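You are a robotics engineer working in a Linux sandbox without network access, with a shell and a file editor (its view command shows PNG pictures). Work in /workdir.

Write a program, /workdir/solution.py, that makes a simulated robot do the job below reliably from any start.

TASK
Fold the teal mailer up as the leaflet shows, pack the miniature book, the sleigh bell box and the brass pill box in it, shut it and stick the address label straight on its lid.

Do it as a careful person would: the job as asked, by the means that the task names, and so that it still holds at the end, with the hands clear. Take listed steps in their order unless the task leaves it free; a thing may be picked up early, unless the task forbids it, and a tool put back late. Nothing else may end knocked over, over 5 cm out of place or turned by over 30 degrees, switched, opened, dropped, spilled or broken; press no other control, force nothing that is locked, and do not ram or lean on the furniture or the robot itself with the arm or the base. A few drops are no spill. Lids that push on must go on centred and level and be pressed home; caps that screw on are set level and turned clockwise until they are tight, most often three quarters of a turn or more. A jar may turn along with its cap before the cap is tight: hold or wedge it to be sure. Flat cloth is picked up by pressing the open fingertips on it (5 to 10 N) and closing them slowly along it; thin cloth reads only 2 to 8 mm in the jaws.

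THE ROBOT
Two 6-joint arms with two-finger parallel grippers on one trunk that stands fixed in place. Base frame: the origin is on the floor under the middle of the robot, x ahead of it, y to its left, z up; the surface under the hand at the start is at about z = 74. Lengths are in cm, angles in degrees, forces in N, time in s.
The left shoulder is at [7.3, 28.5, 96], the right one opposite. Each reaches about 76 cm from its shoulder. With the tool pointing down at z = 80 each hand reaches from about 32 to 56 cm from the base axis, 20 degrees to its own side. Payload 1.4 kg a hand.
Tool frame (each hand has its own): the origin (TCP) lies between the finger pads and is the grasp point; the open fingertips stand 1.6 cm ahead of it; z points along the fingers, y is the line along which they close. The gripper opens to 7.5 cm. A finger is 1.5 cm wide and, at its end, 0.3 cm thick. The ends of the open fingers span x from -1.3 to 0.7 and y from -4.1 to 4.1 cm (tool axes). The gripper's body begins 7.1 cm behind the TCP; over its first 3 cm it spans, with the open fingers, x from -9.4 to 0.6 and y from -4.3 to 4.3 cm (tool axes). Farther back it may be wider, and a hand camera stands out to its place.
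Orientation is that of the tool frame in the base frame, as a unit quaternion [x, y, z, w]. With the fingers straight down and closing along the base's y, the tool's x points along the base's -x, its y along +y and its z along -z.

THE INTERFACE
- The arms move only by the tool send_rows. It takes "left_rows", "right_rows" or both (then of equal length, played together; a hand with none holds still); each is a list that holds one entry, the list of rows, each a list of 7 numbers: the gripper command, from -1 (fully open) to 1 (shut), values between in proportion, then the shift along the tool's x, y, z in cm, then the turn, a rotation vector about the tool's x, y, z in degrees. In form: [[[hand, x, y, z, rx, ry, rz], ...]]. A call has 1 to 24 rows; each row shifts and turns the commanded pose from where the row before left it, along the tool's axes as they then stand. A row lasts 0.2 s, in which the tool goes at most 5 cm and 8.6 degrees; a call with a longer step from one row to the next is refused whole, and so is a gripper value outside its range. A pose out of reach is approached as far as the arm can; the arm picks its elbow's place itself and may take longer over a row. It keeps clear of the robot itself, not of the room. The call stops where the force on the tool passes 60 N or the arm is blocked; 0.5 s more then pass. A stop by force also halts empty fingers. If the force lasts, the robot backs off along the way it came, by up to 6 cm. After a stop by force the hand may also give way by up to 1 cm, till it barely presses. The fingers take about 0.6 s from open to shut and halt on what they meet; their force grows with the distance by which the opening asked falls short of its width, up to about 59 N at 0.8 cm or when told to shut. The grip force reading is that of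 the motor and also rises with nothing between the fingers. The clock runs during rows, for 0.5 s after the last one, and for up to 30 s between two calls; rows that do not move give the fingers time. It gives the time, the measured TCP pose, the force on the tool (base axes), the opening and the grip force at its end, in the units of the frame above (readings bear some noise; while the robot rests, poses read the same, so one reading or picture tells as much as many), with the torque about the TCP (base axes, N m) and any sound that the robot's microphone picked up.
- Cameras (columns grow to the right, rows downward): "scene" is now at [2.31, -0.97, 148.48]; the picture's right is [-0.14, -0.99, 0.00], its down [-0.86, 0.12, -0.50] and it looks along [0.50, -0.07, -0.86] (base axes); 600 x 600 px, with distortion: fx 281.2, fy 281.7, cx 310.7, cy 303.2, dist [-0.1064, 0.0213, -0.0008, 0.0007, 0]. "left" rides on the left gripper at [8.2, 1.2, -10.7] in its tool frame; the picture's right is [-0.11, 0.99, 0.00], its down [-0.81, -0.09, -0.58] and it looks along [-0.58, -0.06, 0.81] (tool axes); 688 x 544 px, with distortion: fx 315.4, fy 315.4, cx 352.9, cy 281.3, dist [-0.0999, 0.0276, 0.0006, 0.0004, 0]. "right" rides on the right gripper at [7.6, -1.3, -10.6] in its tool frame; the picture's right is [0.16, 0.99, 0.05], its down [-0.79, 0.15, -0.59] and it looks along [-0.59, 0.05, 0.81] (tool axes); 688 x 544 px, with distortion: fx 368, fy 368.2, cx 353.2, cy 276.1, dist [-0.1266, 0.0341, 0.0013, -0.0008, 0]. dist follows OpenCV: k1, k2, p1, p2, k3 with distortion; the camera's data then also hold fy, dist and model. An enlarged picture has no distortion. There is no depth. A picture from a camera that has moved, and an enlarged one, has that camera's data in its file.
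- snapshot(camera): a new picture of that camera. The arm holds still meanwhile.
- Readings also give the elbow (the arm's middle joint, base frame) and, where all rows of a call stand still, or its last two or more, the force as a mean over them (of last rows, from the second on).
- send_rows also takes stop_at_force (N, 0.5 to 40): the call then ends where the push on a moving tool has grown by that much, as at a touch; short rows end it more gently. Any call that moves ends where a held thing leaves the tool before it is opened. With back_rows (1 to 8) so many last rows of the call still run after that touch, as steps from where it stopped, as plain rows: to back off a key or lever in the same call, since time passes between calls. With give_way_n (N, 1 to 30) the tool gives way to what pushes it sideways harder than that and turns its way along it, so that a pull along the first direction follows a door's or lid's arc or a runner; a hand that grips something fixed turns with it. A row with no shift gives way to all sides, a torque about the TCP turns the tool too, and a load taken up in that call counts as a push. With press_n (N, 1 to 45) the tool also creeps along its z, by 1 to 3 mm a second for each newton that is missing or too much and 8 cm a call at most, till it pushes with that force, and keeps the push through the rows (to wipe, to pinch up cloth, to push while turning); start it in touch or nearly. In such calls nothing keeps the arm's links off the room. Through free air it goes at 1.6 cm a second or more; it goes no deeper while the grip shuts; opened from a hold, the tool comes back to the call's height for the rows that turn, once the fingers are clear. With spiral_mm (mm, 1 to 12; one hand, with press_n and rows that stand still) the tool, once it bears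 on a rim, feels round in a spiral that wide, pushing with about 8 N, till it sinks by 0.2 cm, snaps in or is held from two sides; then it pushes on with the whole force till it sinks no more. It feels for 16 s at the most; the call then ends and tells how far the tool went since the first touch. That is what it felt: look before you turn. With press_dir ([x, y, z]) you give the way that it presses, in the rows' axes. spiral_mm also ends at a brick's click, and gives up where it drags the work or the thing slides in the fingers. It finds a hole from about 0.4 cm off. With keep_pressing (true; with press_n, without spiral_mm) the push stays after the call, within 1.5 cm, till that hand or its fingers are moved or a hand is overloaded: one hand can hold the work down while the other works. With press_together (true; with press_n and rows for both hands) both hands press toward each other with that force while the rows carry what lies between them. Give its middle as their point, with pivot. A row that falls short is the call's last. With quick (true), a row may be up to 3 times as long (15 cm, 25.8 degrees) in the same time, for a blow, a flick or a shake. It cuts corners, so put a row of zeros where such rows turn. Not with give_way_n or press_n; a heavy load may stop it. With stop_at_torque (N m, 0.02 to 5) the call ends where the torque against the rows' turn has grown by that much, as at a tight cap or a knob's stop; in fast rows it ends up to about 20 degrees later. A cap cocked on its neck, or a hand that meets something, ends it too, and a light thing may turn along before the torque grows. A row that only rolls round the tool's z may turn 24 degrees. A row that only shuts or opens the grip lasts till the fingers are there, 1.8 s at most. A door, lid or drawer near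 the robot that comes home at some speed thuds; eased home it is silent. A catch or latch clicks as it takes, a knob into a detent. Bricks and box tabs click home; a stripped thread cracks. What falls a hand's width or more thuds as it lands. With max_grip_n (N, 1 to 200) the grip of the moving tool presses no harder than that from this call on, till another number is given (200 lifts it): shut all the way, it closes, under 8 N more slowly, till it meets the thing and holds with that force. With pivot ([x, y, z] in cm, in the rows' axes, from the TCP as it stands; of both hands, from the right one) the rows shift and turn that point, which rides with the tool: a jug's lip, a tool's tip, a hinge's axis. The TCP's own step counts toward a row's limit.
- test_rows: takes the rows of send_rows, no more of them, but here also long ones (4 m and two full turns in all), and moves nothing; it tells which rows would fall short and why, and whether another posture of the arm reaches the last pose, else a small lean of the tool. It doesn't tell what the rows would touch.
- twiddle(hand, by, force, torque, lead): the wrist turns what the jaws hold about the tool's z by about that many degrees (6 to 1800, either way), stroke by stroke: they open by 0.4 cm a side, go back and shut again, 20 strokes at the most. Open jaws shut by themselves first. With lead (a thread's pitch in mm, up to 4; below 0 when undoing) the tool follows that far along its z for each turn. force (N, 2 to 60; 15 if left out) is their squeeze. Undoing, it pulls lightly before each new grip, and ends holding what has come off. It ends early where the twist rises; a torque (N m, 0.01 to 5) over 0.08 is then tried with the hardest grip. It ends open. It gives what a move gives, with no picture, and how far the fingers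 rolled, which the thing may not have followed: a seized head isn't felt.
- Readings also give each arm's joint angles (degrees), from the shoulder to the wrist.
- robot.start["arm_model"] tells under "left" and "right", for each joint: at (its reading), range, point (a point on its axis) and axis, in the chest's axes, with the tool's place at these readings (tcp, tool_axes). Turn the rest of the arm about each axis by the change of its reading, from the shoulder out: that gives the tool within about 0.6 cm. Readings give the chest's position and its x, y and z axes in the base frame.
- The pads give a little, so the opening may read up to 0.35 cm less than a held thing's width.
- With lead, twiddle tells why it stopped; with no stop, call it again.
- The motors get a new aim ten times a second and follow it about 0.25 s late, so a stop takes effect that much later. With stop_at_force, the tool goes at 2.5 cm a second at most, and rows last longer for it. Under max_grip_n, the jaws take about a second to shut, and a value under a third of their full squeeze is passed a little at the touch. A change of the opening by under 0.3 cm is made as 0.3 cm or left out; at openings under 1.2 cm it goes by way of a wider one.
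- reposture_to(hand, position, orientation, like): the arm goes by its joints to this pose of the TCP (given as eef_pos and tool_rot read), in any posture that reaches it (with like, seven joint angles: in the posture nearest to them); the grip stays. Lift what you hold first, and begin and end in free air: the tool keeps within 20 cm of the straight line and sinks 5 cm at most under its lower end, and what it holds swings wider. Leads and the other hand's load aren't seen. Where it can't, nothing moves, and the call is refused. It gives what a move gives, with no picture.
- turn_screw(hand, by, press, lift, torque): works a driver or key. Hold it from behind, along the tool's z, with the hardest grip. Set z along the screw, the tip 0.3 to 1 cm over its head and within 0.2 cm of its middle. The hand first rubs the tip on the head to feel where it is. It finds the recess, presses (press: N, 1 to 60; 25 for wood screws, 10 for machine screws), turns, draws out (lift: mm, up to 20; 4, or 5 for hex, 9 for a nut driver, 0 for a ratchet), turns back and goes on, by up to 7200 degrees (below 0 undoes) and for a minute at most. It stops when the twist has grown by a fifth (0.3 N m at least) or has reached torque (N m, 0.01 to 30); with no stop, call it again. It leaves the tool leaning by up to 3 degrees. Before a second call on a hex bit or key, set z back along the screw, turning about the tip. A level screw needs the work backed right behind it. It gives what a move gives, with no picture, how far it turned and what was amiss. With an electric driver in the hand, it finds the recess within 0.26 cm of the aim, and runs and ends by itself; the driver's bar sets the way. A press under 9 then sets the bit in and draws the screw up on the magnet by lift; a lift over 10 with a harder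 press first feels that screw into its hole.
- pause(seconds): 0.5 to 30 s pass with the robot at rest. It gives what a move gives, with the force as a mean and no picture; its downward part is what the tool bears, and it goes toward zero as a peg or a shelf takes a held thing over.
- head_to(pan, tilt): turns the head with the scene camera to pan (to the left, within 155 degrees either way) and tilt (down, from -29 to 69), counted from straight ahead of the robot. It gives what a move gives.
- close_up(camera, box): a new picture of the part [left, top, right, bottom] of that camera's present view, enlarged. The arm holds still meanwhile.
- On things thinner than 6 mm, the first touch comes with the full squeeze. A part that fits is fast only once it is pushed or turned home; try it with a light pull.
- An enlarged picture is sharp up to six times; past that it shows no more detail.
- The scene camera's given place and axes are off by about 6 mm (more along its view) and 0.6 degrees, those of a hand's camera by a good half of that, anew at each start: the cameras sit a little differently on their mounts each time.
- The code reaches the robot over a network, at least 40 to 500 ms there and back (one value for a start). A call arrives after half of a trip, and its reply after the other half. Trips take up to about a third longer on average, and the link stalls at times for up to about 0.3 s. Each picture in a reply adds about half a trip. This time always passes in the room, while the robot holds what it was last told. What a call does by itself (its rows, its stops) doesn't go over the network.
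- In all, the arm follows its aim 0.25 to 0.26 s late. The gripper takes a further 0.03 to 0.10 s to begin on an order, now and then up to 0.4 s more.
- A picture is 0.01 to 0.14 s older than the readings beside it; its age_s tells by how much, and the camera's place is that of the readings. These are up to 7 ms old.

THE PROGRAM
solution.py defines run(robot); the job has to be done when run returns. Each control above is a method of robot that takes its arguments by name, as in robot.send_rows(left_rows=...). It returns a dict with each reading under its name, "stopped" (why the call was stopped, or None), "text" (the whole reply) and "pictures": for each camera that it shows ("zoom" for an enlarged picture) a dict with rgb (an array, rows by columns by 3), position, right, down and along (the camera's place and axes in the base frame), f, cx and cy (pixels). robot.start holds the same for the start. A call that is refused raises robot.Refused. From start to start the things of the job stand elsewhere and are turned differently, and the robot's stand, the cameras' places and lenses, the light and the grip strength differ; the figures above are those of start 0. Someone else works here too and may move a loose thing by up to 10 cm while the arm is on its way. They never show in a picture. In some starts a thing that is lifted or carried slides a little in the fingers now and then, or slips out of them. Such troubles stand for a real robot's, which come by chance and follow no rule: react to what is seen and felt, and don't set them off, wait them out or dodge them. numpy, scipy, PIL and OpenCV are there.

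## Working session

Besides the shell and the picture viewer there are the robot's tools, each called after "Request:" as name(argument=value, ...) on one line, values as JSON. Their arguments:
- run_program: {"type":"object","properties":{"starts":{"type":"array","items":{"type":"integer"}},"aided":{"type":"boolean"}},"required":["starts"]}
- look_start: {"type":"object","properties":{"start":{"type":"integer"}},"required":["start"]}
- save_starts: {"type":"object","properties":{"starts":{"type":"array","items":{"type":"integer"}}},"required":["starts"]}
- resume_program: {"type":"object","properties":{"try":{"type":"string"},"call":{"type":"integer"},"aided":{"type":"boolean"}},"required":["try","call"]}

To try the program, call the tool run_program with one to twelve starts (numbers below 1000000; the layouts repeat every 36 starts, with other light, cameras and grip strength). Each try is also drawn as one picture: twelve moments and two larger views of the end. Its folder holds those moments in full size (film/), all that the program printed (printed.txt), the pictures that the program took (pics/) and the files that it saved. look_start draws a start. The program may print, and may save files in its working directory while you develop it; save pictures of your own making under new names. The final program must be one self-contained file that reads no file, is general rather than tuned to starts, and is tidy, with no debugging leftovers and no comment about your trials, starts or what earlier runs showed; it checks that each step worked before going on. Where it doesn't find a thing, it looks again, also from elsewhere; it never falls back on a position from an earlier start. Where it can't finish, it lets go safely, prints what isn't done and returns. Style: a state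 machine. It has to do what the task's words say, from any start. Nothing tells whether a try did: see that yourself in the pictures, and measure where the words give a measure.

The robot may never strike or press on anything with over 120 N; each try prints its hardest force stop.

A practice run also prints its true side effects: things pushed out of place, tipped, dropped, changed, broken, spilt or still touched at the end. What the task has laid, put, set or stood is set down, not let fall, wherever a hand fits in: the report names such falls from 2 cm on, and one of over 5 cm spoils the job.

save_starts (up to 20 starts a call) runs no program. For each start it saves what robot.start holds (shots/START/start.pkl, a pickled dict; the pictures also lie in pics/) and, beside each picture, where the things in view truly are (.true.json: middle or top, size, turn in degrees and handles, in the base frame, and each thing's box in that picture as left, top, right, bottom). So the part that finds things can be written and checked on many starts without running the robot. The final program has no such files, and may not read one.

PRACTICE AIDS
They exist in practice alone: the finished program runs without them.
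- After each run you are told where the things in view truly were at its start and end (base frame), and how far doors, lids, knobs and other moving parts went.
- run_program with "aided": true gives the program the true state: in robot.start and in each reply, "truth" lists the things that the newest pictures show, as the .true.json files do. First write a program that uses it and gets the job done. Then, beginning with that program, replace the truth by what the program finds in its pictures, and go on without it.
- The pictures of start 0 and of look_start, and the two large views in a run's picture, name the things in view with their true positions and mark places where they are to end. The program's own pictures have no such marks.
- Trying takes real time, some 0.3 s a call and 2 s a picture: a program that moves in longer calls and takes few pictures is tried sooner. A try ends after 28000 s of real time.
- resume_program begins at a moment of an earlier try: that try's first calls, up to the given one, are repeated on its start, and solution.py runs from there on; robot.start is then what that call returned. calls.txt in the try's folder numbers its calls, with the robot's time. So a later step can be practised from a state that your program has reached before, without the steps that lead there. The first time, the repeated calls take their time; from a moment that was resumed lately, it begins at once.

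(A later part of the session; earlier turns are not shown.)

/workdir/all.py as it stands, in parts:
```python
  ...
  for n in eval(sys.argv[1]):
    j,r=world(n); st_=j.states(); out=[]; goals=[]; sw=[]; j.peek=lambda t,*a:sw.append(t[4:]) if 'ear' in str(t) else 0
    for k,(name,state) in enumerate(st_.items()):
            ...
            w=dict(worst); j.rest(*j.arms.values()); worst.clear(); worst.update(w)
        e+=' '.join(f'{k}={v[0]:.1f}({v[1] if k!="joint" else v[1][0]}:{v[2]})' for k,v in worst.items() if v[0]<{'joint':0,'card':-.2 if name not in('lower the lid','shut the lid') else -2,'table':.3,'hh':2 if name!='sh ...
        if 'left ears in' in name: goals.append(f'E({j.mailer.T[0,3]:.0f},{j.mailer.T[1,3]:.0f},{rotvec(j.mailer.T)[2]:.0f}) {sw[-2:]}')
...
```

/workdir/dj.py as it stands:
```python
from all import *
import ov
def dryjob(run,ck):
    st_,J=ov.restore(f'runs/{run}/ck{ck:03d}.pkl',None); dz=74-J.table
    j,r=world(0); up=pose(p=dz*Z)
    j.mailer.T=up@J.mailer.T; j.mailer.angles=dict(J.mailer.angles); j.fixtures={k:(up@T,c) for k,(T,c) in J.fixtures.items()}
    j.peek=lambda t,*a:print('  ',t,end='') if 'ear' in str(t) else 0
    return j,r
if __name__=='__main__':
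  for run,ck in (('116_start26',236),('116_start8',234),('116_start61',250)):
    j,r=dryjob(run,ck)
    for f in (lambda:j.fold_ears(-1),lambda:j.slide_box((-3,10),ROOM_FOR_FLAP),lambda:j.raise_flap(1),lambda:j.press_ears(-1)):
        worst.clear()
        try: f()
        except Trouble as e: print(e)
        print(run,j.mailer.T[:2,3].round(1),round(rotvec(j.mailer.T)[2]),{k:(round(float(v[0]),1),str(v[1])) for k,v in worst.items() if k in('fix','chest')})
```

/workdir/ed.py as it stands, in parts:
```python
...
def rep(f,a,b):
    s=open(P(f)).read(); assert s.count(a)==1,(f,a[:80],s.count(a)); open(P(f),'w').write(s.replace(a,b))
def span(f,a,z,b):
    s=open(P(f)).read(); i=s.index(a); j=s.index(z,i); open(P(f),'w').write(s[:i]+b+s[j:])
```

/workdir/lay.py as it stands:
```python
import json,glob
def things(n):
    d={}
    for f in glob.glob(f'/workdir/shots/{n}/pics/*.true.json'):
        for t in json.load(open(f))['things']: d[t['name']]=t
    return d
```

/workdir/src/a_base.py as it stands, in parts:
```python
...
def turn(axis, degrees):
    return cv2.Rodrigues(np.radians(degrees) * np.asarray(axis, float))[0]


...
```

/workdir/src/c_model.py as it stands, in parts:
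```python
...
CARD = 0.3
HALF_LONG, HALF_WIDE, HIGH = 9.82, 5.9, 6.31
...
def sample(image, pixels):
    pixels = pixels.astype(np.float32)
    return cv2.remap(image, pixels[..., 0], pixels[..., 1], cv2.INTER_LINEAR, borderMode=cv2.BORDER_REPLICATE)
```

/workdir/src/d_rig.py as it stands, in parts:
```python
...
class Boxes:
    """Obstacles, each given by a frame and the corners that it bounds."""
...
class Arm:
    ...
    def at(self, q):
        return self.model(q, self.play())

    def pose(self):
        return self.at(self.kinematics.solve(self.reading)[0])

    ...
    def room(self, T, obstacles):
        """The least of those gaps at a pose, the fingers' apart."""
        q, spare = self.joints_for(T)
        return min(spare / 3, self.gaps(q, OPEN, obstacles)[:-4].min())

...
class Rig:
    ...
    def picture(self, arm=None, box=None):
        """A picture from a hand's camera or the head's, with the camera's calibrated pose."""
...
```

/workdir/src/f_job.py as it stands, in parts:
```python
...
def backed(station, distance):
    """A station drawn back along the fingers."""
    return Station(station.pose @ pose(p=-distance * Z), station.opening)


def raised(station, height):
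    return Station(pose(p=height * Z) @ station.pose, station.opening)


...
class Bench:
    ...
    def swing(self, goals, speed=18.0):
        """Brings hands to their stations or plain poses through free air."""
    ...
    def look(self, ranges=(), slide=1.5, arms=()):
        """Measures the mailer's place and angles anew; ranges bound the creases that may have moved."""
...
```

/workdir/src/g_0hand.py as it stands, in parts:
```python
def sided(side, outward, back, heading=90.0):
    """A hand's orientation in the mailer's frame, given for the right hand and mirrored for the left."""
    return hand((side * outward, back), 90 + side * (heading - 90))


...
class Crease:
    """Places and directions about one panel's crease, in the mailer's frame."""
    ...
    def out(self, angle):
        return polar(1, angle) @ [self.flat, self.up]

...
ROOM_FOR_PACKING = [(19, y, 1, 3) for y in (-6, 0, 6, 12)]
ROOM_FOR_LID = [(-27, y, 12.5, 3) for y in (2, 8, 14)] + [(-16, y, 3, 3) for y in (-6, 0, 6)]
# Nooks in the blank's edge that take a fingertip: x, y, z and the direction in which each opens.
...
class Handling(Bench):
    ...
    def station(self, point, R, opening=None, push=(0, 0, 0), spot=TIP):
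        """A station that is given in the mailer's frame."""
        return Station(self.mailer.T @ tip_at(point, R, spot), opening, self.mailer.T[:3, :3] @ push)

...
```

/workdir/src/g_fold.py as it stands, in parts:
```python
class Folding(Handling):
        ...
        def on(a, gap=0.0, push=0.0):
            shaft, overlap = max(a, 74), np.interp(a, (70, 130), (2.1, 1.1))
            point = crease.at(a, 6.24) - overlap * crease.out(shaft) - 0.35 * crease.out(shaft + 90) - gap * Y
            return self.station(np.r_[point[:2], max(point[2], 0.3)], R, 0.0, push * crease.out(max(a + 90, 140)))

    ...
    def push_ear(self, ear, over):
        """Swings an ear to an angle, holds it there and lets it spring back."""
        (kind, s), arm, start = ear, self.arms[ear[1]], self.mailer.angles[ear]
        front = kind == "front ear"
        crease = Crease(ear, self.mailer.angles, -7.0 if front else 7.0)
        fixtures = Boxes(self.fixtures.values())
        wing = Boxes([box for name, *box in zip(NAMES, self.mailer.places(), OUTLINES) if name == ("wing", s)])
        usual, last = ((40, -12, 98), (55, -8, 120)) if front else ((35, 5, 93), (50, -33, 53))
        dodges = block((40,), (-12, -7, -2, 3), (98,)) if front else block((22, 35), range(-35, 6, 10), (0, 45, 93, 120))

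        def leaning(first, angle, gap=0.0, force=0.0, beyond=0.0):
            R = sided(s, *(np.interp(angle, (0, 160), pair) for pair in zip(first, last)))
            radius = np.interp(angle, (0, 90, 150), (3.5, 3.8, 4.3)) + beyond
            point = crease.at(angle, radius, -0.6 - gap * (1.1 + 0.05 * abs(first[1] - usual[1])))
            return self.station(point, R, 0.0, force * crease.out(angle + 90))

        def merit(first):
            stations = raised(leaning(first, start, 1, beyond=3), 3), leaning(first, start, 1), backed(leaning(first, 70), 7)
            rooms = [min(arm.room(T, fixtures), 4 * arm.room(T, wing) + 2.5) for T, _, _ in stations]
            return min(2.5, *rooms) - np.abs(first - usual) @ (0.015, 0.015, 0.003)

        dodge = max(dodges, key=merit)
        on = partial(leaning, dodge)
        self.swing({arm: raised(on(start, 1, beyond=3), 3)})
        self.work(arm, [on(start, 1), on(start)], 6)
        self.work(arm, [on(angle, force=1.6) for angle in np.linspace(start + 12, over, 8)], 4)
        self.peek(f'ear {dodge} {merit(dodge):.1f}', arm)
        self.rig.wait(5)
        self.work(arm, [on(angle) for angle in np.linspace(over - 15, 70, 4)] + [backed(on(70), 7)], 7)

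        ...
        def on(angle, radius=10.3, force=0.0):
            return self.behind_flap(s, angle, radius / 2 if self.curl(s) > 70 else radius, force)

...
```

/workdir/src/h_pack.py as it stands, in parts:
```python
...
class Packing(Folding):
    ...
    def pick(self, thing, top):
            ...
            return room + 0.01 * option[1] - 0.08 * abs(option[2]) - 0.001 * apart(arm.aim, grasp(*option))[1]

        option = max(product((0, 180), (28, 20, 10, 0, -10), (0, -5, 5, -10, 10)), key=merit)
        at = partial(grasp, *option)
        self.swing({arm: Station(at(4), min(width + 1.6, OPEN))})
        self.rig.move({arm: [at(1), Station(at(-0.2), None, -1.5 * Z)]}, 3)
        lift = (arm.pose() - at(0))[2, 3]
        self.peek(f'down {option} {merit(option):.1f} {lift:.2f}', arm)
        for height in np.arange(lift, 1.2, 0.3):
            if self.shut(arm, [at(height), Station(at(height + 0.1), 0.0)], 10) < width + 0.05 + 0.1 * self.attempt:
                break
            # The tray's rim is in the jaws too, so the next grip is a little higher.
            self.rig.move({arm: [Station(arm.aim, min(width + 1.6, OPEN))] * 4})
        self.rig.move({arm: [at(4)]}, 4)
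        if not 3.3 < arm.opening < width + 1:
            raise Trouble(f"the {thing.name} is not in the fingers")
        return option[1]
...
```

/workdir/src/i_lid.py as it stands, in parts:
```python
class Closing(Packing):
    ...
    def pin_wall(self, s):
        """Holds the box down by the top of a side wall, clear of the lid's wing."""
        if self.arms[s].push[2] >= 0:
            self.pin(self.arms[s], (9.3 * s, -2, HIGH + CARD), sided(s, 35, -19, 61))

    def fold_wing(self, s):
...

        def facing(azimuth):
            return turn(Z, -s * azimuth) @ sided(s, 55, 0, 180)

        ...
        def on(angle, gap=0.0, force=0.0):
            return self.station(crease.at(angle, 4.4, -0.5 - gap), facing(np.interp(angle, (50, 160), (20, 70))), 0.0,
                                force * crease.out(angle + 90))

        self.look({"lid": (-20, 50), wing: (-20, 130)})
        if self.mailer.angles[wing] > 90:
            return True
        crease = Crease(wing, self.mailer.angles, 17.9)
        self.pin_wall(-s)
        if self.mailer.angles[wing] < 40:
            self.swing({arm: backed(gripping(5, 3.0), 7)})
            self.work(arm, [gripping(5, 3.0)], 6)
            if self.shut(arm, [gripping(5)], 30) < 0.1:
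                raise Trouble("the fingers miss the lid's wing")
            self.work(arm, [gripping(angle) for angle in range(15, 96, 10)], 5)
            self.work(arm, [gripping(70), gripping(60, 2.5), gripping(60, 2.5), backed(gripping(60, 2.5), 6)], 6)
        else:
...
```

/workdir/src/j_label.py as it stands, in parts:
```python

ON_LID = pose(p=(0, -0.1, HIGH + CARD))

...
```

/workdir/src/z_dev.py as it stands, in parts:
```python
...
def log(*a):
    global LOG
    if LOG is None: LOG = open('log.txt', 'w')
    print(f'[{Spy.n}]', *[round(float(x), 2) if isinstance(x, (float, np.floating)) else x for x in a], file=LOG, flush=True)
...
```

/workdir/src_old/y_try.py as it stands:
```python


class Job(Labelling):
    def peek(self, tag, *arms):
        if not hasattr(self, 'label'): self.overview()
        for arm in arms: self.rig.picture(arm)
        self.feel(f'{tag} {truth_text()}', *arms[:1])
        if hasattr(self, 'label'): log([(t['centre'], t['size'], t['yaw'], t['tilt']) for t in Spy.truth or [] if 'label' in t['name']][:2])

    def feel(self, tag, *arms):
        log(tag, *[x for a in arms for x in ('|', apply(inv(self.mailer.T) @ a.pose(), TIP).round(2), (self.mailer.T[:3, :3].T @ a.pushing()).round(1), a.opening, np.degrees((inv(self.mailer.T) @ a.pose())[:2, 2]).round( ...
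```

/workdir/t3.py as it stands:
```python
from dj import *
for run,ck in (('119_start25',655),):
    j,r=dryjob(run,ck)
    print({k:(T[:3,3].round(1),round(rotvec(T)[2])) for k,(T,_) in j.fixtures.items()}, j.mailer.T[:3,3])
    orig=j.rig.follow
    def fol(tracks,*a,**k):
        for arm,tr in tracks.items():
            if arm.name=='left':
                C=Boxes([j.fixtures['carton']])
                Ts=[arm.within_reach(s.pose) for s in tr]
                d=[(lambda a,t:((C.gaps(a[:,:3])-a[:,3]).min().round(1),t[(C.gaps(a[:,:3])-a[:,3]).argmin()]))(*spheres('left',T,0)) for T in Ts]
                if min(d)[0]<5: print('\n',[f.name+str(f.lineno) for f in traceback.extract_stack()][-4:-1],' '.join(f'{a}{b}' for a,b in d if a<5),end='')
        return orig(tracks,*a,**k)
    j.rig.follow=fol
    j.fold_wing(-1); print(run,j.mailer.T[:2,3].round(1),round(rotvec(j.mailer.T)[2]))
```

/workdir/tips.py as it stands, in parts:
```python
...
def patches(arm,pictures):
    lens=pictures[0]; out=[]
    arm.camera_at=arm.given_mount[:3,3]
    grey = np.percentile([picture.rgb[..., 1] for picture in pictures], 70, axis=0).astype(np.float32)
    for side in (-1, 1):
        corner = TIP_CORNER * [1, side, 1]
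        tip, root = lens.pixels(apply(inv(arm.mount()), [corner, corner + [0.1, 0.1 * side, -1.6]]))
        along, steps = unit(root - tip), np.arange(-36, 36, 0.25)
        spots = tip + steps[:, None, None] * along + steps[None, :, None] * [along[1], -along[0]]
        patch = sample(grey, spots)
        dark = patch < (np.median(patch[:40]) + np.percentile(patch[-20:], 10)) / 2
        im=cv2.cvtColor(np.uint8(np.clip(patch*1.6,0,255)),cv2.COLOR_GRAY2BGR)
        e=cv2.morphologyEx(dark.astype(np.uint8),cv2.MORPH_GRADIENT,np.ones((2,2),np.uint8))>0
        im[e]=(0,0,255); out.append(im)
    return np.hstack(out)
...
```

```bash
cd /workdir && cat build.sh ed.py src/y_try.py; cat > e.py <<'E'
from ed import *
rep('g_fold','''            point = crease.at(angle, radius, -0.6 - gap * (1.1 + 0.05 * abs(first[1] - usual[1])))
            return self.station(point, R, 0.0, force * crease.out(angle + 90))
''','''            behind = 0.6 + gap * (1.1 + 0.05 * abs(first[1] - usual[1]) + 0.2 * self.attempt) + 0.25 * beyond
            return self.station(crease.at(angle, radius, -behind) + beyond * upward, R, 0.0, force * crease.out(angle + 90))
''')
rep('g_fold','''        fixtures = Boxes(self.fixtures.values())
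        wing = Boxes(''','''        upward = Crease(ear, self.mailer.angles, -8.0 if front else 8.0).centre - crease.centre
        fixtures = Boxes(self.fixtures.values())
        wing = Boxes(''')
rep('g_fold','raised(leaning(first, start, 1, beyond=3), 3), leaning','leaning(first, start, 1, beyond=3), leaning')
rep('g_fold','self.swing({arm: raised(on(start, 1, beyond=3), 3)})','self.swing({arm: on(start, 1, beyond=3)})')
rep('h_pack','np.arange(lift, 1.2, 0.3)','np.arange(lift, 1.2 + 0.4 * (lift < 1), 0.3)')
rep('g_0hand','ROOM_FOR_LID = [(-27, y, 12.5, 3) for y in (2, 8, 14)]','ROOM_FOR_LID = [(-28, y, 12.5, 4.5) for y in (2, 8, 14)]')
rep('e_vision','''    grey = np.percentile([picture.rgb[..., 1] for picture in pictures], 70, axis=0).astype(np.float32)
''','')
rep('e_vision','''        patch = sample(grey, spots)
        dark = patch < (np.median(patch[:40]) + np.percentile(patch[-20:], 10)) / 2
''','''        patches = sorted((sample(np.float32(picture.rgb[..., 1]), spots) for picture in pictures),
                         key=lambda patch: np.percentile(patch[:200], 15))
        patch = np.percentile(patches[-4:], 75, axis=0)
        dark = patch < (np.median(patch[:200]) + np.percentile(patch[-20:], 10)) / 2
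''')
rep('j_label','ON_LID = pose(p=(0, -0.1, HIGH + CARD))','ON_LID = pose(p=(0, 0.35, HIGH + CARD))')
E
python3 e.py && ./build.sh && (time python3 all.py "range(0,18)" > o1.txt 2>&1 & python3 all.py "range(18,36)" > o2.txt 2>&1; wait); cat o1.txt o2.txt | cut -c1-230
```

```text
#!/bin/bash
# build.sh ["run:call[:state[:stop]] ..." [state [stop]]]
cd /workdir
{ cat src/*.py; echo "RESUME, FROM, STOP = '$1', '$2', '$3'"; } > solution.py
python3 -c "import runpy;runpy.run_path('solution.py')"
def P(f): return 'src/'+f+('' if f.endswith('.py') else '.py')
def rep(f,a,b):
    s=open(P(f)).read(); assert s.count(a)==1,(f,a[:80],s.count(a)); open(P(f),'w').write(s.replace(a,b))
def span(f,a,z,b):
    s=open(P(f)).read(); i=s.index(a); j=s.index(z,i); open(P(f),'w').write(s[:i]+b+s[j:])


def _peek(self, tag, *arms):
    self.overview()
    if PEEK: [self.rig.picture(arm) for arm in arms]
    self.feel(f'{tag} {truth_text()}', *arms[:1])
def _feel(self, tag, *arms):
    log(tag, *[x for a in arms for x in ('|', apply(inv(self.mailer.T) @ a.pose(), TIP).round(1), (self.mailer.T[:3, :3].T @ a.pushing()).round(1), a.opening)])
def _checkpoint(self, name):
    self.rig.wait(); pickle.dump((name, plain(self)), open(f'ck{Spy.n:03d}.pkl', 'wb'))
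def true_of(name): return [(*t['centre'], t['yaw'], t['tilt']) for t in Spy.truth or [] if name in t['name']][-1:]
Job.peek, Job.feel, Job.checkpoint, PEEK = _peek, _feel, _checkpoint, False
0 (43,-3,-90) E(43,-3,-90) ['[ 40. -12.  98.] 2.5', '[35.  5. 93.] 2.5'] (43,-3,-90) (43,-9,-90) (43,-7,-90) (43,-7,-90) (42,6,-90)
    right side over: card=-1.0(Rcarr/Ir:1621)
   e left side over: card=-1.0(Lcarr/Il:1621)
1 (40,-9,-90) E(40,-7,-90) ['[ 40. -12.  98.] 2.5', '[ 22. -25.   0.] 0.7'] (40,-3,-90) (40,-10,-90) (40,-3,-90) (40,-3,-90) (42,6,-90)
    right side over: card=-1.0(Rcarr/Ir:1621)
   e left side over: card=-1.0(Lcarr/Il:1621)
2 (40,-2,-90) E(40,-4,-90) ['[40. -7. 98.] 2.4', '[22.  5. 45.] 2.2'] (40,-4,-90) (40,-11,-90) (42,-5,-90) (42,-5,-90) (42,6,-90)
   the left ears in: fix=1.6(lcam/feeder:1492)
    right side over: card=-1.0(Rcarr/Ir:1621)
   e left side over: card=-1.0(Lcarr/Il:1621)
3 (40,-3,-90) E(40,-3,-90) ['[40. -7. 98.] 2.4', '[35.  5. 93.] 2.5'] (40,-3,-90) (40,-7,-90) (40,-7,-90) (40,-7,-90) (42,6,-90)
    right side over: card=-1.0(Rcarr/Ir:1621)
   e left side over: card=-1.0(Lcarr/Il:1621)
4 (43,2,-87) E(40,1,-99) ['[ 40. -12.  98.] 2.5', '[ 22. -35.  45.] -0.4'] (40,4,-90) (40,-9,-90) (40,-1,-87) (40,-7,-90) (42,6,-103)
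   the left ears in: fix=0.5(lcarr/carton:1487)
    right side over: card=-1.0(Rcarr/Ir:1621)
   e left side over: card=-1.0(Lcarr/Il:1621)
5 (42,5,-90) E(42,5,-90) ['[ 40. -12.  98.] 2.5', '[ 35. -15.  93.] 1.6'] (42,5,-90) (42,0,-90) (42,0,-90) (42,0,-90) (42,6,-103)
    right side over: card=-1.0(Rcarr/Ir:1621)
   e left side over: card=-1.0(Lcarr/Il:1621)
6 (40,6,-90) E(40,6,-90) ['[40. -7. 98.] 2.4', '[35.  5. 93.] 2.5'] (40,8,-90) (40,1,-90) (40,4,-90) (40,4,-90) (40,4,-90)
    right side over: card=-1.0(Rcarr/Ir:1621)
   e left side over: card=-1.0(Lcarr/Il:1621)
7 (40,-2,-90) E(40,-2,-90) ['[40. -7. 98.] 2.4', '[35.  5. 93.] 2.5'] (40,-2,-90) (40,-6,-90) (40,-6,-90) (40,-6,-90) (42,6,-90)
    right side over: card=-1.0(Rcarr/Ir:1621)
   e left side over: card=-1.0(Lcarr/Il:1621)
8 (40,2,-90) E(40,2,-90) ['[ 40. -12.  98.] 2.0', '[ 35. -35.  93.] 1.6'] (40,2,-90) (40,-5,-90) (40,-11,-90) (40,-11,-90) (42,6,-90)
    right side over: card=-1.0(Rcarr/Ir:1621)
   e left side over: card=-1.0(Lcarr/Il:1621)
9 (40,13,-90) E(40,13,-90) ['[40. -7. 98.] 2.4', '[ 35. -35.  93.] 1.6'] (40,13,-90) (40,3,-90) (41,9,-87) (41,5,-90) (42,6,-90)
    right side over: card=-1.0(Rcarr/Ir:1621)
   e left side over: card=-1.0(Lcarr/Il:1621)
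10 (40,-8,-90) E(40,-10,-90) ['[ 40. -12.  98.] 2.2', '[35.  5. 93.] 2.5'] (40,-6,-90) (40,-18,-90) (40,-8,-90) (40,-8,-90) (42,6,-90)
    right side over: card=-1.0(Rcarr/Ir:1621)
   e left side over: card=-1.0(Lcarr/Il:1621)
11 (40,5,-90) E(40,5,-90) ['[40. -7. 98.] 2.4', '[35.  5. 93.] 2.5'] (40,5,-90) (40,3,-90) (40,3,-90) (40,3,-90) (42,6,-103)
    right side over: card=-1.0(Rcarr/Ir:1621)
   e left side over: card=-1.0(Lcarr/Il:1621)
12 (43,-3,-90) E(43,-9,-90) ['[ 40. -12.  98.] 2.5', '[ 35. -15.  93.] 1.6'] (43,-3,-90) (43,-15,-90) (43,-7,-90) (43,-7,-90) (42,6,-90)
    right side over: card=-1.0(Rcarr/Ir:1621)
   e left side over: card=-1.0(Lcarr/Il:1621)
13 (40,5,-90) E(40,5,-90) ['[40. -7. 98.] 2.4', '[35.  5. 93.] 2.5'] (40,5,-90) (40,2,-90) (40,2,-90) (40,2,-90) (42,6,-90)
    right side over: card=-1.0(Rcarr/Ir:1621)
   e left side over: card=-1.0(Lcarr/Il:1621)
14 (40,5,-90) E(40,5,-90) ['[40. -7. 98.] 2.4', '[35.  5. 93.] 2.5'] (40,5,-90) (40,3,-90) (40,3,-90) (40,3,-90) (42,6,-103)
    right side over: card=-1.0(Rcarr/Ir:1621)
   e left side over: card=-1.0(Lcarr/Il:1621)
15 (42,-0,-90) E(42,-0,-90) ['[ 40. -12.  98.] 2.5', '[ 35. -35.  93.] 1.6'] (42,-0,-90) (42,-6,-90) (42,-4,-90) (42,-4,-90) (42,6,-90)
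    right side over: card=-1.0(Rcarr/Ir:1621)
   e left side over: card=-1.0(Lcarr/Il:1621)
16 (40,-7,-90) E(40,-11,-90) ['[40. -2. 98.] 2.4', '[35.  5. 93.] 2.2'] (40,-5,-90) (40,-19,-90) (40,-12,-90) (40,-12,-90) (42,6,-90)
   the left ears in: fix=1.5(lcam/feeder:1492)
    right side over: card=-1.0(Rcarr/Ir:1621)
   e left side over: card=-1.0(Lcarr/Il:1621)
17 (43,3,-90) E(43,3,-90) ['[ 40. -12.  98.] 2.5', '[ 35. -15.  45.] 2.1'] (43,3,-90) (43,-2,-90) (43,-2,-90) (43,-2,-90) (42,6,-90)
    right side over: card=-1.0(Rcarr/Ir:1621)
   e left side over: card=-1.0(Lcarr/Il:1621)
18 (43,10,-90) E(43,10,-90) ['[ 40. -12.  98.] 2.5', '[35. -5. 45.] 2.2'] (43,10,-90) (43,3,-90) (43,7,-90) (43,5,-90) (43,5,-90)
    right side over: card=-1.0(Rcarr/Ir:1621)
   e left side over: card=-1.0(Lcarr/Il:1621)
19 (42,1,-90) E(42,1,-90) ['[ 40. -12.  98.] 2.5', '[ 35.   5. 120.] 0.6'] (42,3,-90) (42,-9,-90) (42,-3,-90) (42,-3,-90) (42,6,-103)
    right side over: card=-1.0(Rcarr/Ir:1621)
   e left side over: card=-1.0(Lcarr/Il:1621)
20 (43,1,-90) E(40,-3,-87) ['[40. -2. 98.] 2.4', '[ 22. -35.   0.] 1.1'] (40,-0,-90) (40,-7,-90) (40,10,-87) (40,10,-87) (40,10,-87)
    right side over: card=-1.0(Rcarr/Ir:1621)
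   e left side over: card=-1.0(Lcarr/Il:1621)
21 (43,-1,-90) E(43,-1,-90) ['[ 40. -12.  98.] 2.5', '[35.  5. 93.] 2.3'] (43,-1,-90) (43,-11,-90) (43,-3,-90) (43,-3,-90) (42,6,-90)
   he right side up: fix=-0.1(rfing/tray:1530)
    right side over: card=-1.0(Rcarr/Ir:1621)
   e left side over: card=-1.0(Lcarr/Il:1621)
22 (41,1,-90) E(41,1,-90) ['[ 40. -12.  98.] 2.5', '[35.  5. 93.] 2.4'] (41,1,-90) (41,-4,-90) (41,-4,-90) (41,-4,-90) (42,6,-103)
    right side over: card=-1.0(Rcarr/Ir:1621)
   e left side over: card=-1.0(Lcarr/Il:1621)
23 (40,5,-90) E(40,5,-90) ['[40. -7. 98.] 2.4', '[35.  5. 93.] 2.5'] (40,5,-90) (40,3,-90) (40,3,-90) (40,3,-90) (42,6,-90)
    right side over: card=-1.0(Rcarr/Ir:1621)
   e left side over: card=-1.0(Lcarr/Il:1621)
24 (40,3,-90) E(40,3,-90) ['[40. -7. 98.] 2.4', '[35.  5. 93.] 2.5'] (40,5,-90) (40,1,-90) (40,1,-90) (40,1,-90) (42,6,-103)
    right side over: card=-1.0(Rcarr/Ir:1621)
   e left side over: card=-1.0(Lcarr/Il:1621)
25 (40,3,-90) E(40,-0,-90) ['[ 40. -12.  98.] 2.5', '[ 35. -35.  93.] 1.5'] (40,-0,-90) (40,-7,-90) (40,-7,-90) (40,-7,-90) (42,6,-90)
    right side over: card=-1.0(Rcarr/Ir:1621)
   e left side over: card=-1.0(Lcarr/Il:1621)
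26 (40,-3,-90) E(40,-11,-90) ['[ 40. -12.  98.] 2.5', '[ 35.   5. 120.] 0.6'] (40,-3,-90) (40,-11,-90) (40,-17,-90) (40,-17,-90) (42,6,-90)
    right side over: card=-1.0(Rcarr/Ir:1621)
   e left side over: card=-1.0(Lcarr/Il:1621)
   ld the tuck flap: X1868 r[ 24 23 162 -88  9 -87] 
27 (40,-8,-90) E(40,-8,-90) ['[40. -7. 98.] 2.4', '[22.  5. 45.] 1.6'] (40,-6,-90) (40,-15,-90) (40,-7,-90) (40,-7,-90) (42,6,-90)
   the left ears in: chest=2.0(Rcam:1489) fix=1.1(lbody/feeder:1492)
    right side over: card=-1.0(Rcarr/Ir:1621)
   e left side over: card=-1.0(Lcarr/Il:1621)
   el down straight: hh=-4.7(j5/neck:2103)
28 (43,-3,-90) E(43,-3,-90) ['[ 40. -12.  98.] 2.5', '[35.  5. 93.] 2.5'] (43,-3,-90) (43,-6,-90) (43,-6,-90) (43,-6,-90) (42,6,-90)
    right side over: card=-1.0(Rcarr/Ir:1621)
   e left side over: card=-1.0(Lcarr/Il:1621)
29 (40,-0,-90) E(40,-0,-90) ['[40. -2. 98.] 2.2', '[35.  5. 93.] 2.5'] (40,-0,-90) (40,-7,-90) (40,-5,-90) (40,-5,-90) (42,6,-90)
    right side over: card=-1.0(Rcarr/Ir:1621)
   e left side over: card=-1.0(Lcarr/Il:1621)
30 (44,13,-90) E(44,13,-84) ['[ 40. -12.  98.] 1.0', '[22. -5. 45.] 0.7'] (43,15,-90) (43,3,-90) (43,9,-90) (43,5,-90) (43,5,-90)
   the left ears in: fix=0.3(lcam/feeder:1492)
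    right side over: card=-1.0(Rcarr/Ir:1621)
   e left side over: card=-1.0(Lcarr/Il:1621)
31 (40,16,-90) E(40,16,-90) ['[ 40. -12.  98.] 1.6', '[ 35.   5. 120.] 0.3'] (40,16,-90) (40,3,-90) (41,11,-87) (41,5,-90) (41,5,-90)
   the left ears in: fix=0.6(lcam/feeder:1492)
    right side over: card=-1.0(Rcarr/Ir:1621)
   e left side over: card=-1.0(Lcarr/Il:1621)
32 (40,2,-90) E(40,2,-90) ['[ 40. -12.  98.] 1.7', '[35.  5. 93.] 2.3'] (40,2,-90) (40,-7,-90) (40,-7,-90) (40,-7,-90) (42,6,-90)
    right side over: card=-1.0(Rcarr/Ir:1621)
   e left side over: card=-1.0(Lcarr/Il:1621)
33 (40,-3,-90) E(40,-3,-90) ['[40. -7. 98.] 2.4', '[35.  5. 93.] 2.5'] (40,-1,-90) (40,-9,-90) (40,-6,-90) (40,-6,-90) (42,6,-90)
    right side over: card=-1.0(Rcarr/Ir:1621)
   e left side over: card=-1.0(Lcarr/Il:1621)
34 (40,-12,-90) E(40,-15,-90) ['[ 40. -12.  98.] 2.5', '[ 35.   5. 120.] 0.6'] (40,-12,-90) (40,-23,-90) (40,-6,-87) (40,-6,-87) (42,0,-103)
    right side over: card=-1.0(Rcarr/Ir:1621)
   e left side over: card=-1.0(Lcarr/Il:1621)
   d the right wing: chest=2.1(Lcam:1842)
   shut the lid: chest=1.8(Lcam:1186)
35 (40,4,-90) E(40,4,-90) ['[40. -7. 98.] 2.4', '[35.  5. 93.] 2.5'] (40,4,-90) (40,-3,-90) (40,0,-90) (40,0,-90) (42,6,-103)
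    right side over: card=-1.0(Rcarr/Ir:1621)
   e left side over: card=-1.0(Lcarr/Il:1621)
real	7m7.758s
user	7m4.680s
sys	0m0.718s
```

```bash
cd /workdir && cat > e.py <<'E'
from ed import *
rep('g_fold','''            behind = 0.6 + gap * (1.1 + 0.05 * abs(first[1] - usual[1]) + 0.2 * self.attempt) + 0.25 * beyond
''','''            behind = 0.6 + gap * ((1.8 if beyond else 1.1 + 0.05 * abs(first[1] - usual[1])) + 0.3 * self.attempt)
''')
rep('g_0hand','ROOM_FOR_LID = [(-28, y, 12.5, 4.5) for y in (2, 8, 14)]','ROOM_FOR_LID = [(-27, y, 12.5, 3) for y in (2, 8, 14)]')
span('i_lid','        def facing(azimuth):','        self.pin_wall(-s)','''        def facing(first, azimuth):
            return turn(Z, -s * azimuth) @ sided(s, np.interp(azimuth, (25, 65), (first, 55)), 0, 180)

        def merit(first):
            stations = [backed(self.station(crease.at(angle, 2.6), facing(first, angle)), distance)
                        for angle in (5, 20, 35) for distance in (0, 4)]
            return min(2.5, *(arm.room(station.pose, fixtures) for station in stations)) + 0.02 * first

        def gripping(angle, opening=0.0):
            return self.station(crease.at(angle, 2.6), facing(lean, angle), opening)

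        def on(angle, gap=0.0, force=0.0):
            R = facing(lean, np.interp(angle, (50, 160), (20, 70)))
            return self.station(crease.at(angle, 4.4, -0.5 - gap), R, 0.0, force * crease.out(angle + 90))

        self.look({"lid": (-20, 50), wing: (-20, 130)})
        if self.mailer.angles[wing] > 90:
            return True
        crease, fixtures = Crease(wing, self.mailer.angles, 17.9), Boxes(self.fixtures.values())
        lean = max((55, 50, 45, 40), key=merit)
        log('wing lean', lean, merit(lean) - 0.02 * lean)
''')
E
python3 e.py && ./build.sh && sed -i "s/'card':-.2 if name not in('lower the lid','shut the lid') else -2/'card':-1.1 if 'side over' in name else -.2 if name not in('lower the lid','shut the lid') else -2/; s/'fix':(1.6 if 'ears' in name else .3)/'fix':(1.6 if 'ears' in name or 'carton' in str(v[1]) else .3)/" all.py && sed -i "s/j.peek=lambda t,\*a:sw.append(t\[4:\]) if 'ear' in str(t) else 0/&; S.log=lambda *a:goals.append(f'L{a[1]}') if a and str(a[0])=='wing lean' and a[1]<55 else 0/" all.py; (python3 all.py "[1,2,4,8,10,16,19,9]" "ears in,t wing" > o1.txt 2>&1 & python3 all.py "[20,25,26,27,30,31,34,12]" "ears in,t wing" > o2.txt 2>&1; wait); cat o1.txt o2.txt | cut -c1-230
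```

```text
1 (40,-9,-90) E(40,-7,-90) ['[ 40. -12.  98.] 2.5', '[ 35. -35.  93.] 1.4'] (40,-3,-90) (40,-10,-90) (40,-4,-90) (40,-4,-90) (42,6,-90)
2 (40,-2,-90) E(40,-4,-90) ['[40. -7. 98.] 2.4', '[22.  5. 45.] 2.2'] (40,-4,-90) (40,-11,-90) (40,-4,-90) (40,-4,-90) L50 (42,6,-90)
   the left ears in: fix=1.6(lcam/feeder:1492)
4 (43,2,-87) E(40,1,-99) ['[ 40. -12.  98.] 2.5', '[ 35. -35.  93.] 0.4'] (40,4,-90) (40,-9,-90) (40,0,-90) (40,0,-90) (42,6,-103)
8 (40,2,-90) E(40,2,-90) ['[ 40. -12.  98.] 2.0', '[ 35. -35.  93.] 1.6'] (40,2,-90) (40,-5,-90) (40,-9,-90) (40,-9,-90) (42,6,-90)
   the left ears in: fix=1.2(lcam/feeder:1487)
10 (40,-8,-90) E(40,-10,-90) ['[ 40. -12.  98.] 2.2', '[35.  5. 93.] 2.5'] (40,-6,-90) (40,-18,-90) (40,-7,-90) (40,-7,-90) (42,6,-90)
16 (40,-7,-90) E(40,-11,-90) ['[40. -2. 98.] 2.4', '[35. -5. 45.] 2.2'] (40,-5,-90) (40,-19,-90) (40,-10,-90) (40,-10,-90) (42,6,-90)
   the left ears in: fix=1.5(lcam/feeder:1492)
19 (42,1,-90) E(42,1,-90) ['[ 40. -12.  98.] 2.5', '[ 35. -35.  93.] 1.0'] (42,3,-90) (42,-9,-90) (42,-3,-90) (42,-3,-90) (42,6,-103)
9 (40,13,-90) E(40,13,-90) ['[40. -7. 98.] 2.4', '[ 35. -15.  93.] 1.6'] (40,13,-90) (40,3,-90) (40,11,-90) (40,5,-90) (40,5,-90)
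20 (43,1,-90) E(40,-3,-87) ['[40. -7. 98.] 2.4', '[ 22. -35.   0.] 1.1'] (40,-0,-90) (40,-7,-90) (40,9,-87) (40,9,-87) (40,9,-87)
    the blank ready: fix=1.0(lbody/carton:1258)
25 (40,3,-90) E(40,-0,-90) ['[ 40. -12.  98.] 2.5', '[ 35. -25.  93.] 1.5'] (40,-0,-90) (40,-7,-90) (40,-7,-90) (40,-7,-90) (42,6,-90)
26 (40,-3,-90) E(40,-11,-90) ['[ 40. -12.  98.] 2.5', '[ 35. -35.  93.] 0.8'] (40,-3,-90) (40,-11,-90) (40,-15,-90) (40,-15,-90) (42,6,-90)
27 (40,-8,-90) E(40,-8,-90) ['[40. -7. 98.] 2.4', '[22.  5. 45.] 1.7'] (40,-6,-90) (40,-15,-90) (40,-7,-90) (40,-7,-90) (42,6,-90)
   the left ears in: chest=2.0(Rcam:1489) fix=1.1(lbody/feeder:1492)
30 (44,13,-90) E(44,13,-84) ['[ 40. -12.  98.] 1.0', '[22. -5. 45.] 1.3'] (43,15,-90) (43,3,-90) (43,10,-90) (43,5,-90) (43,5,-90)
   the left ears in: fix=0.3(lcam/feeder:1492)
31 (40,16,-90) E(40,16,-90) ['[ 40. -12.  98.] 1.6', '[ 35.   5. 120.] 0.3'] (40,16,-90) (40,3,-90) (41,12,-87) (41,5,-90) (41,5,-90)
   the left ears in: fix=0.6(lcam/feeder:1492)
34 (40,-12,-90) E(40,-15,-90) ['[ 40. -12.  98.] 2.5', '[ 35.   5. 120.] 0.6'] (40,-12,-90) (40,-23,-90) (40,-6,-87) (40,-6,-87) (42,0,-103)
   d the right wing: chest=2.1(Lcam:1849)
12 (43,-3,-90) E(43,-9,-90) ['[ 40. -12.  98.] 2.5', '[ 35. -15.  93.] 1.6'] (43,-3,-90) (43,-15,-90) (43,-7,-90) (43,-7,-90) (42,6,-90)
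```

```bash
cd /workdir && cat > e.py <<'E'
from ed import *
rep('g_fold','''((1.8 if beyond else 1.1 + 0.05 * abs(first[1] - usual[1])) + 0.3 * self.attempt)''','''(max(1.1 + 0.05 * abs(first[1] - usual[1]) - 0.28 * beyond, 0.6 * beyond) + 0.3 * self.attempt)''')
E
python3 e.py && ./build.sh; (python3 all.py "[1,4,19]" "left ears in" > o1.txt 2>&1; python3 t3.py >> o1.txt ) & python3 all.py "[26,30,31,34]" "left ears in" > o2.txt 2>&1; wait; cat o1.txt o2.txt | cut -c1-230
```

```text
1 (40,-9,-90) E(40,-7,-90) ['[ 40. -12.  98.] 2.5', '[ 22. -15.   0.] 1.4'] (40,-3,-90) (40,-10,-90) (40,-4,-90) (40,-4,-90) (42,6,-90)
4 (43,2,-87) E(40,1,-99) ['[ 40. -12.  98.] 2.5', '[ 35. -35.  93.] -0.0'] (40,4,-90) (40,-9,-90) (40,0,-90) (40,0,-90) (42,6,-103)
   the left ears in: fix=1.5(lcarr/carton:1487)
19 (42,1,-90) E(42,1,-90) ['[ 40. -12.  98.] 2.5', '[ 35. -35.  93.] 0.8'] (42,3,-90) (42,-9,-90) (42,-3,-90) (42,-3,-90) (42,6,-103)
{'tray': (array([ 42. , -33.8,  74. ]), 15), 'carton': (array([55.7, 35.8, 74. ]), -170), 'feeder': (array([26.6, 41. , 81.5]), -67)} [42.11 -1.21 74.  ]

 ['fold_wing1841', 'work1180', 'move450'] 4.6cam 3.9cam 3.4cam
 ['fold_wing1842', '<lambda>76', 'move450'] 3.4cam
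 ['fold_wing1844', 'work1180', 'move450'] 3.3cam 3.7cam 4.5cam
 ['fold_wing1848', 'work1180', 'move450'] 4.9cam 4.0cam 4.8cam119_start25 [42.1 -1.2] -93
26 (40,-3,-90) E(40,-11,-90) ['[ 40. -12.  98.] 2.5', '[ 35.   5. 120.] 0.6'] (40,-3,-90) (40,-11,-90) (40,-15,-90) (40,-15,-90) (42,6,-90)
30 (44,13,-90) E(44,13,-84) ['[ 40. -12.  98.] 1.0', '[22. -5. 45.] 1.3'] (43,15,-90) (43,3,-90) (43,10,-90) (43,5,-90) (43,5,-90)
   the left ears in: fix=0.3(lcam/feeder:1492)
31 (40,16,-90) E(40,16,-90) ['[ 40. -12.  98.] 1.6', '[ 35.   5. 120.] 0.3'] (40,16,-90) (40,3,-90) (41,12,-87) (41,5,-90) (41,5,-90)
   the left ears in: fix=0.6(lcam/feeder:1492)
34 (40,-12,-90) E(40,-15,-90) ['[ 40. -12.  98.] 2.5', '[ 35.   5. 120.] 0.6'] (40,-12,-90) (40,-23,-90) (40,-6,-87) (40,-6,-87) (42,0,-103)
```

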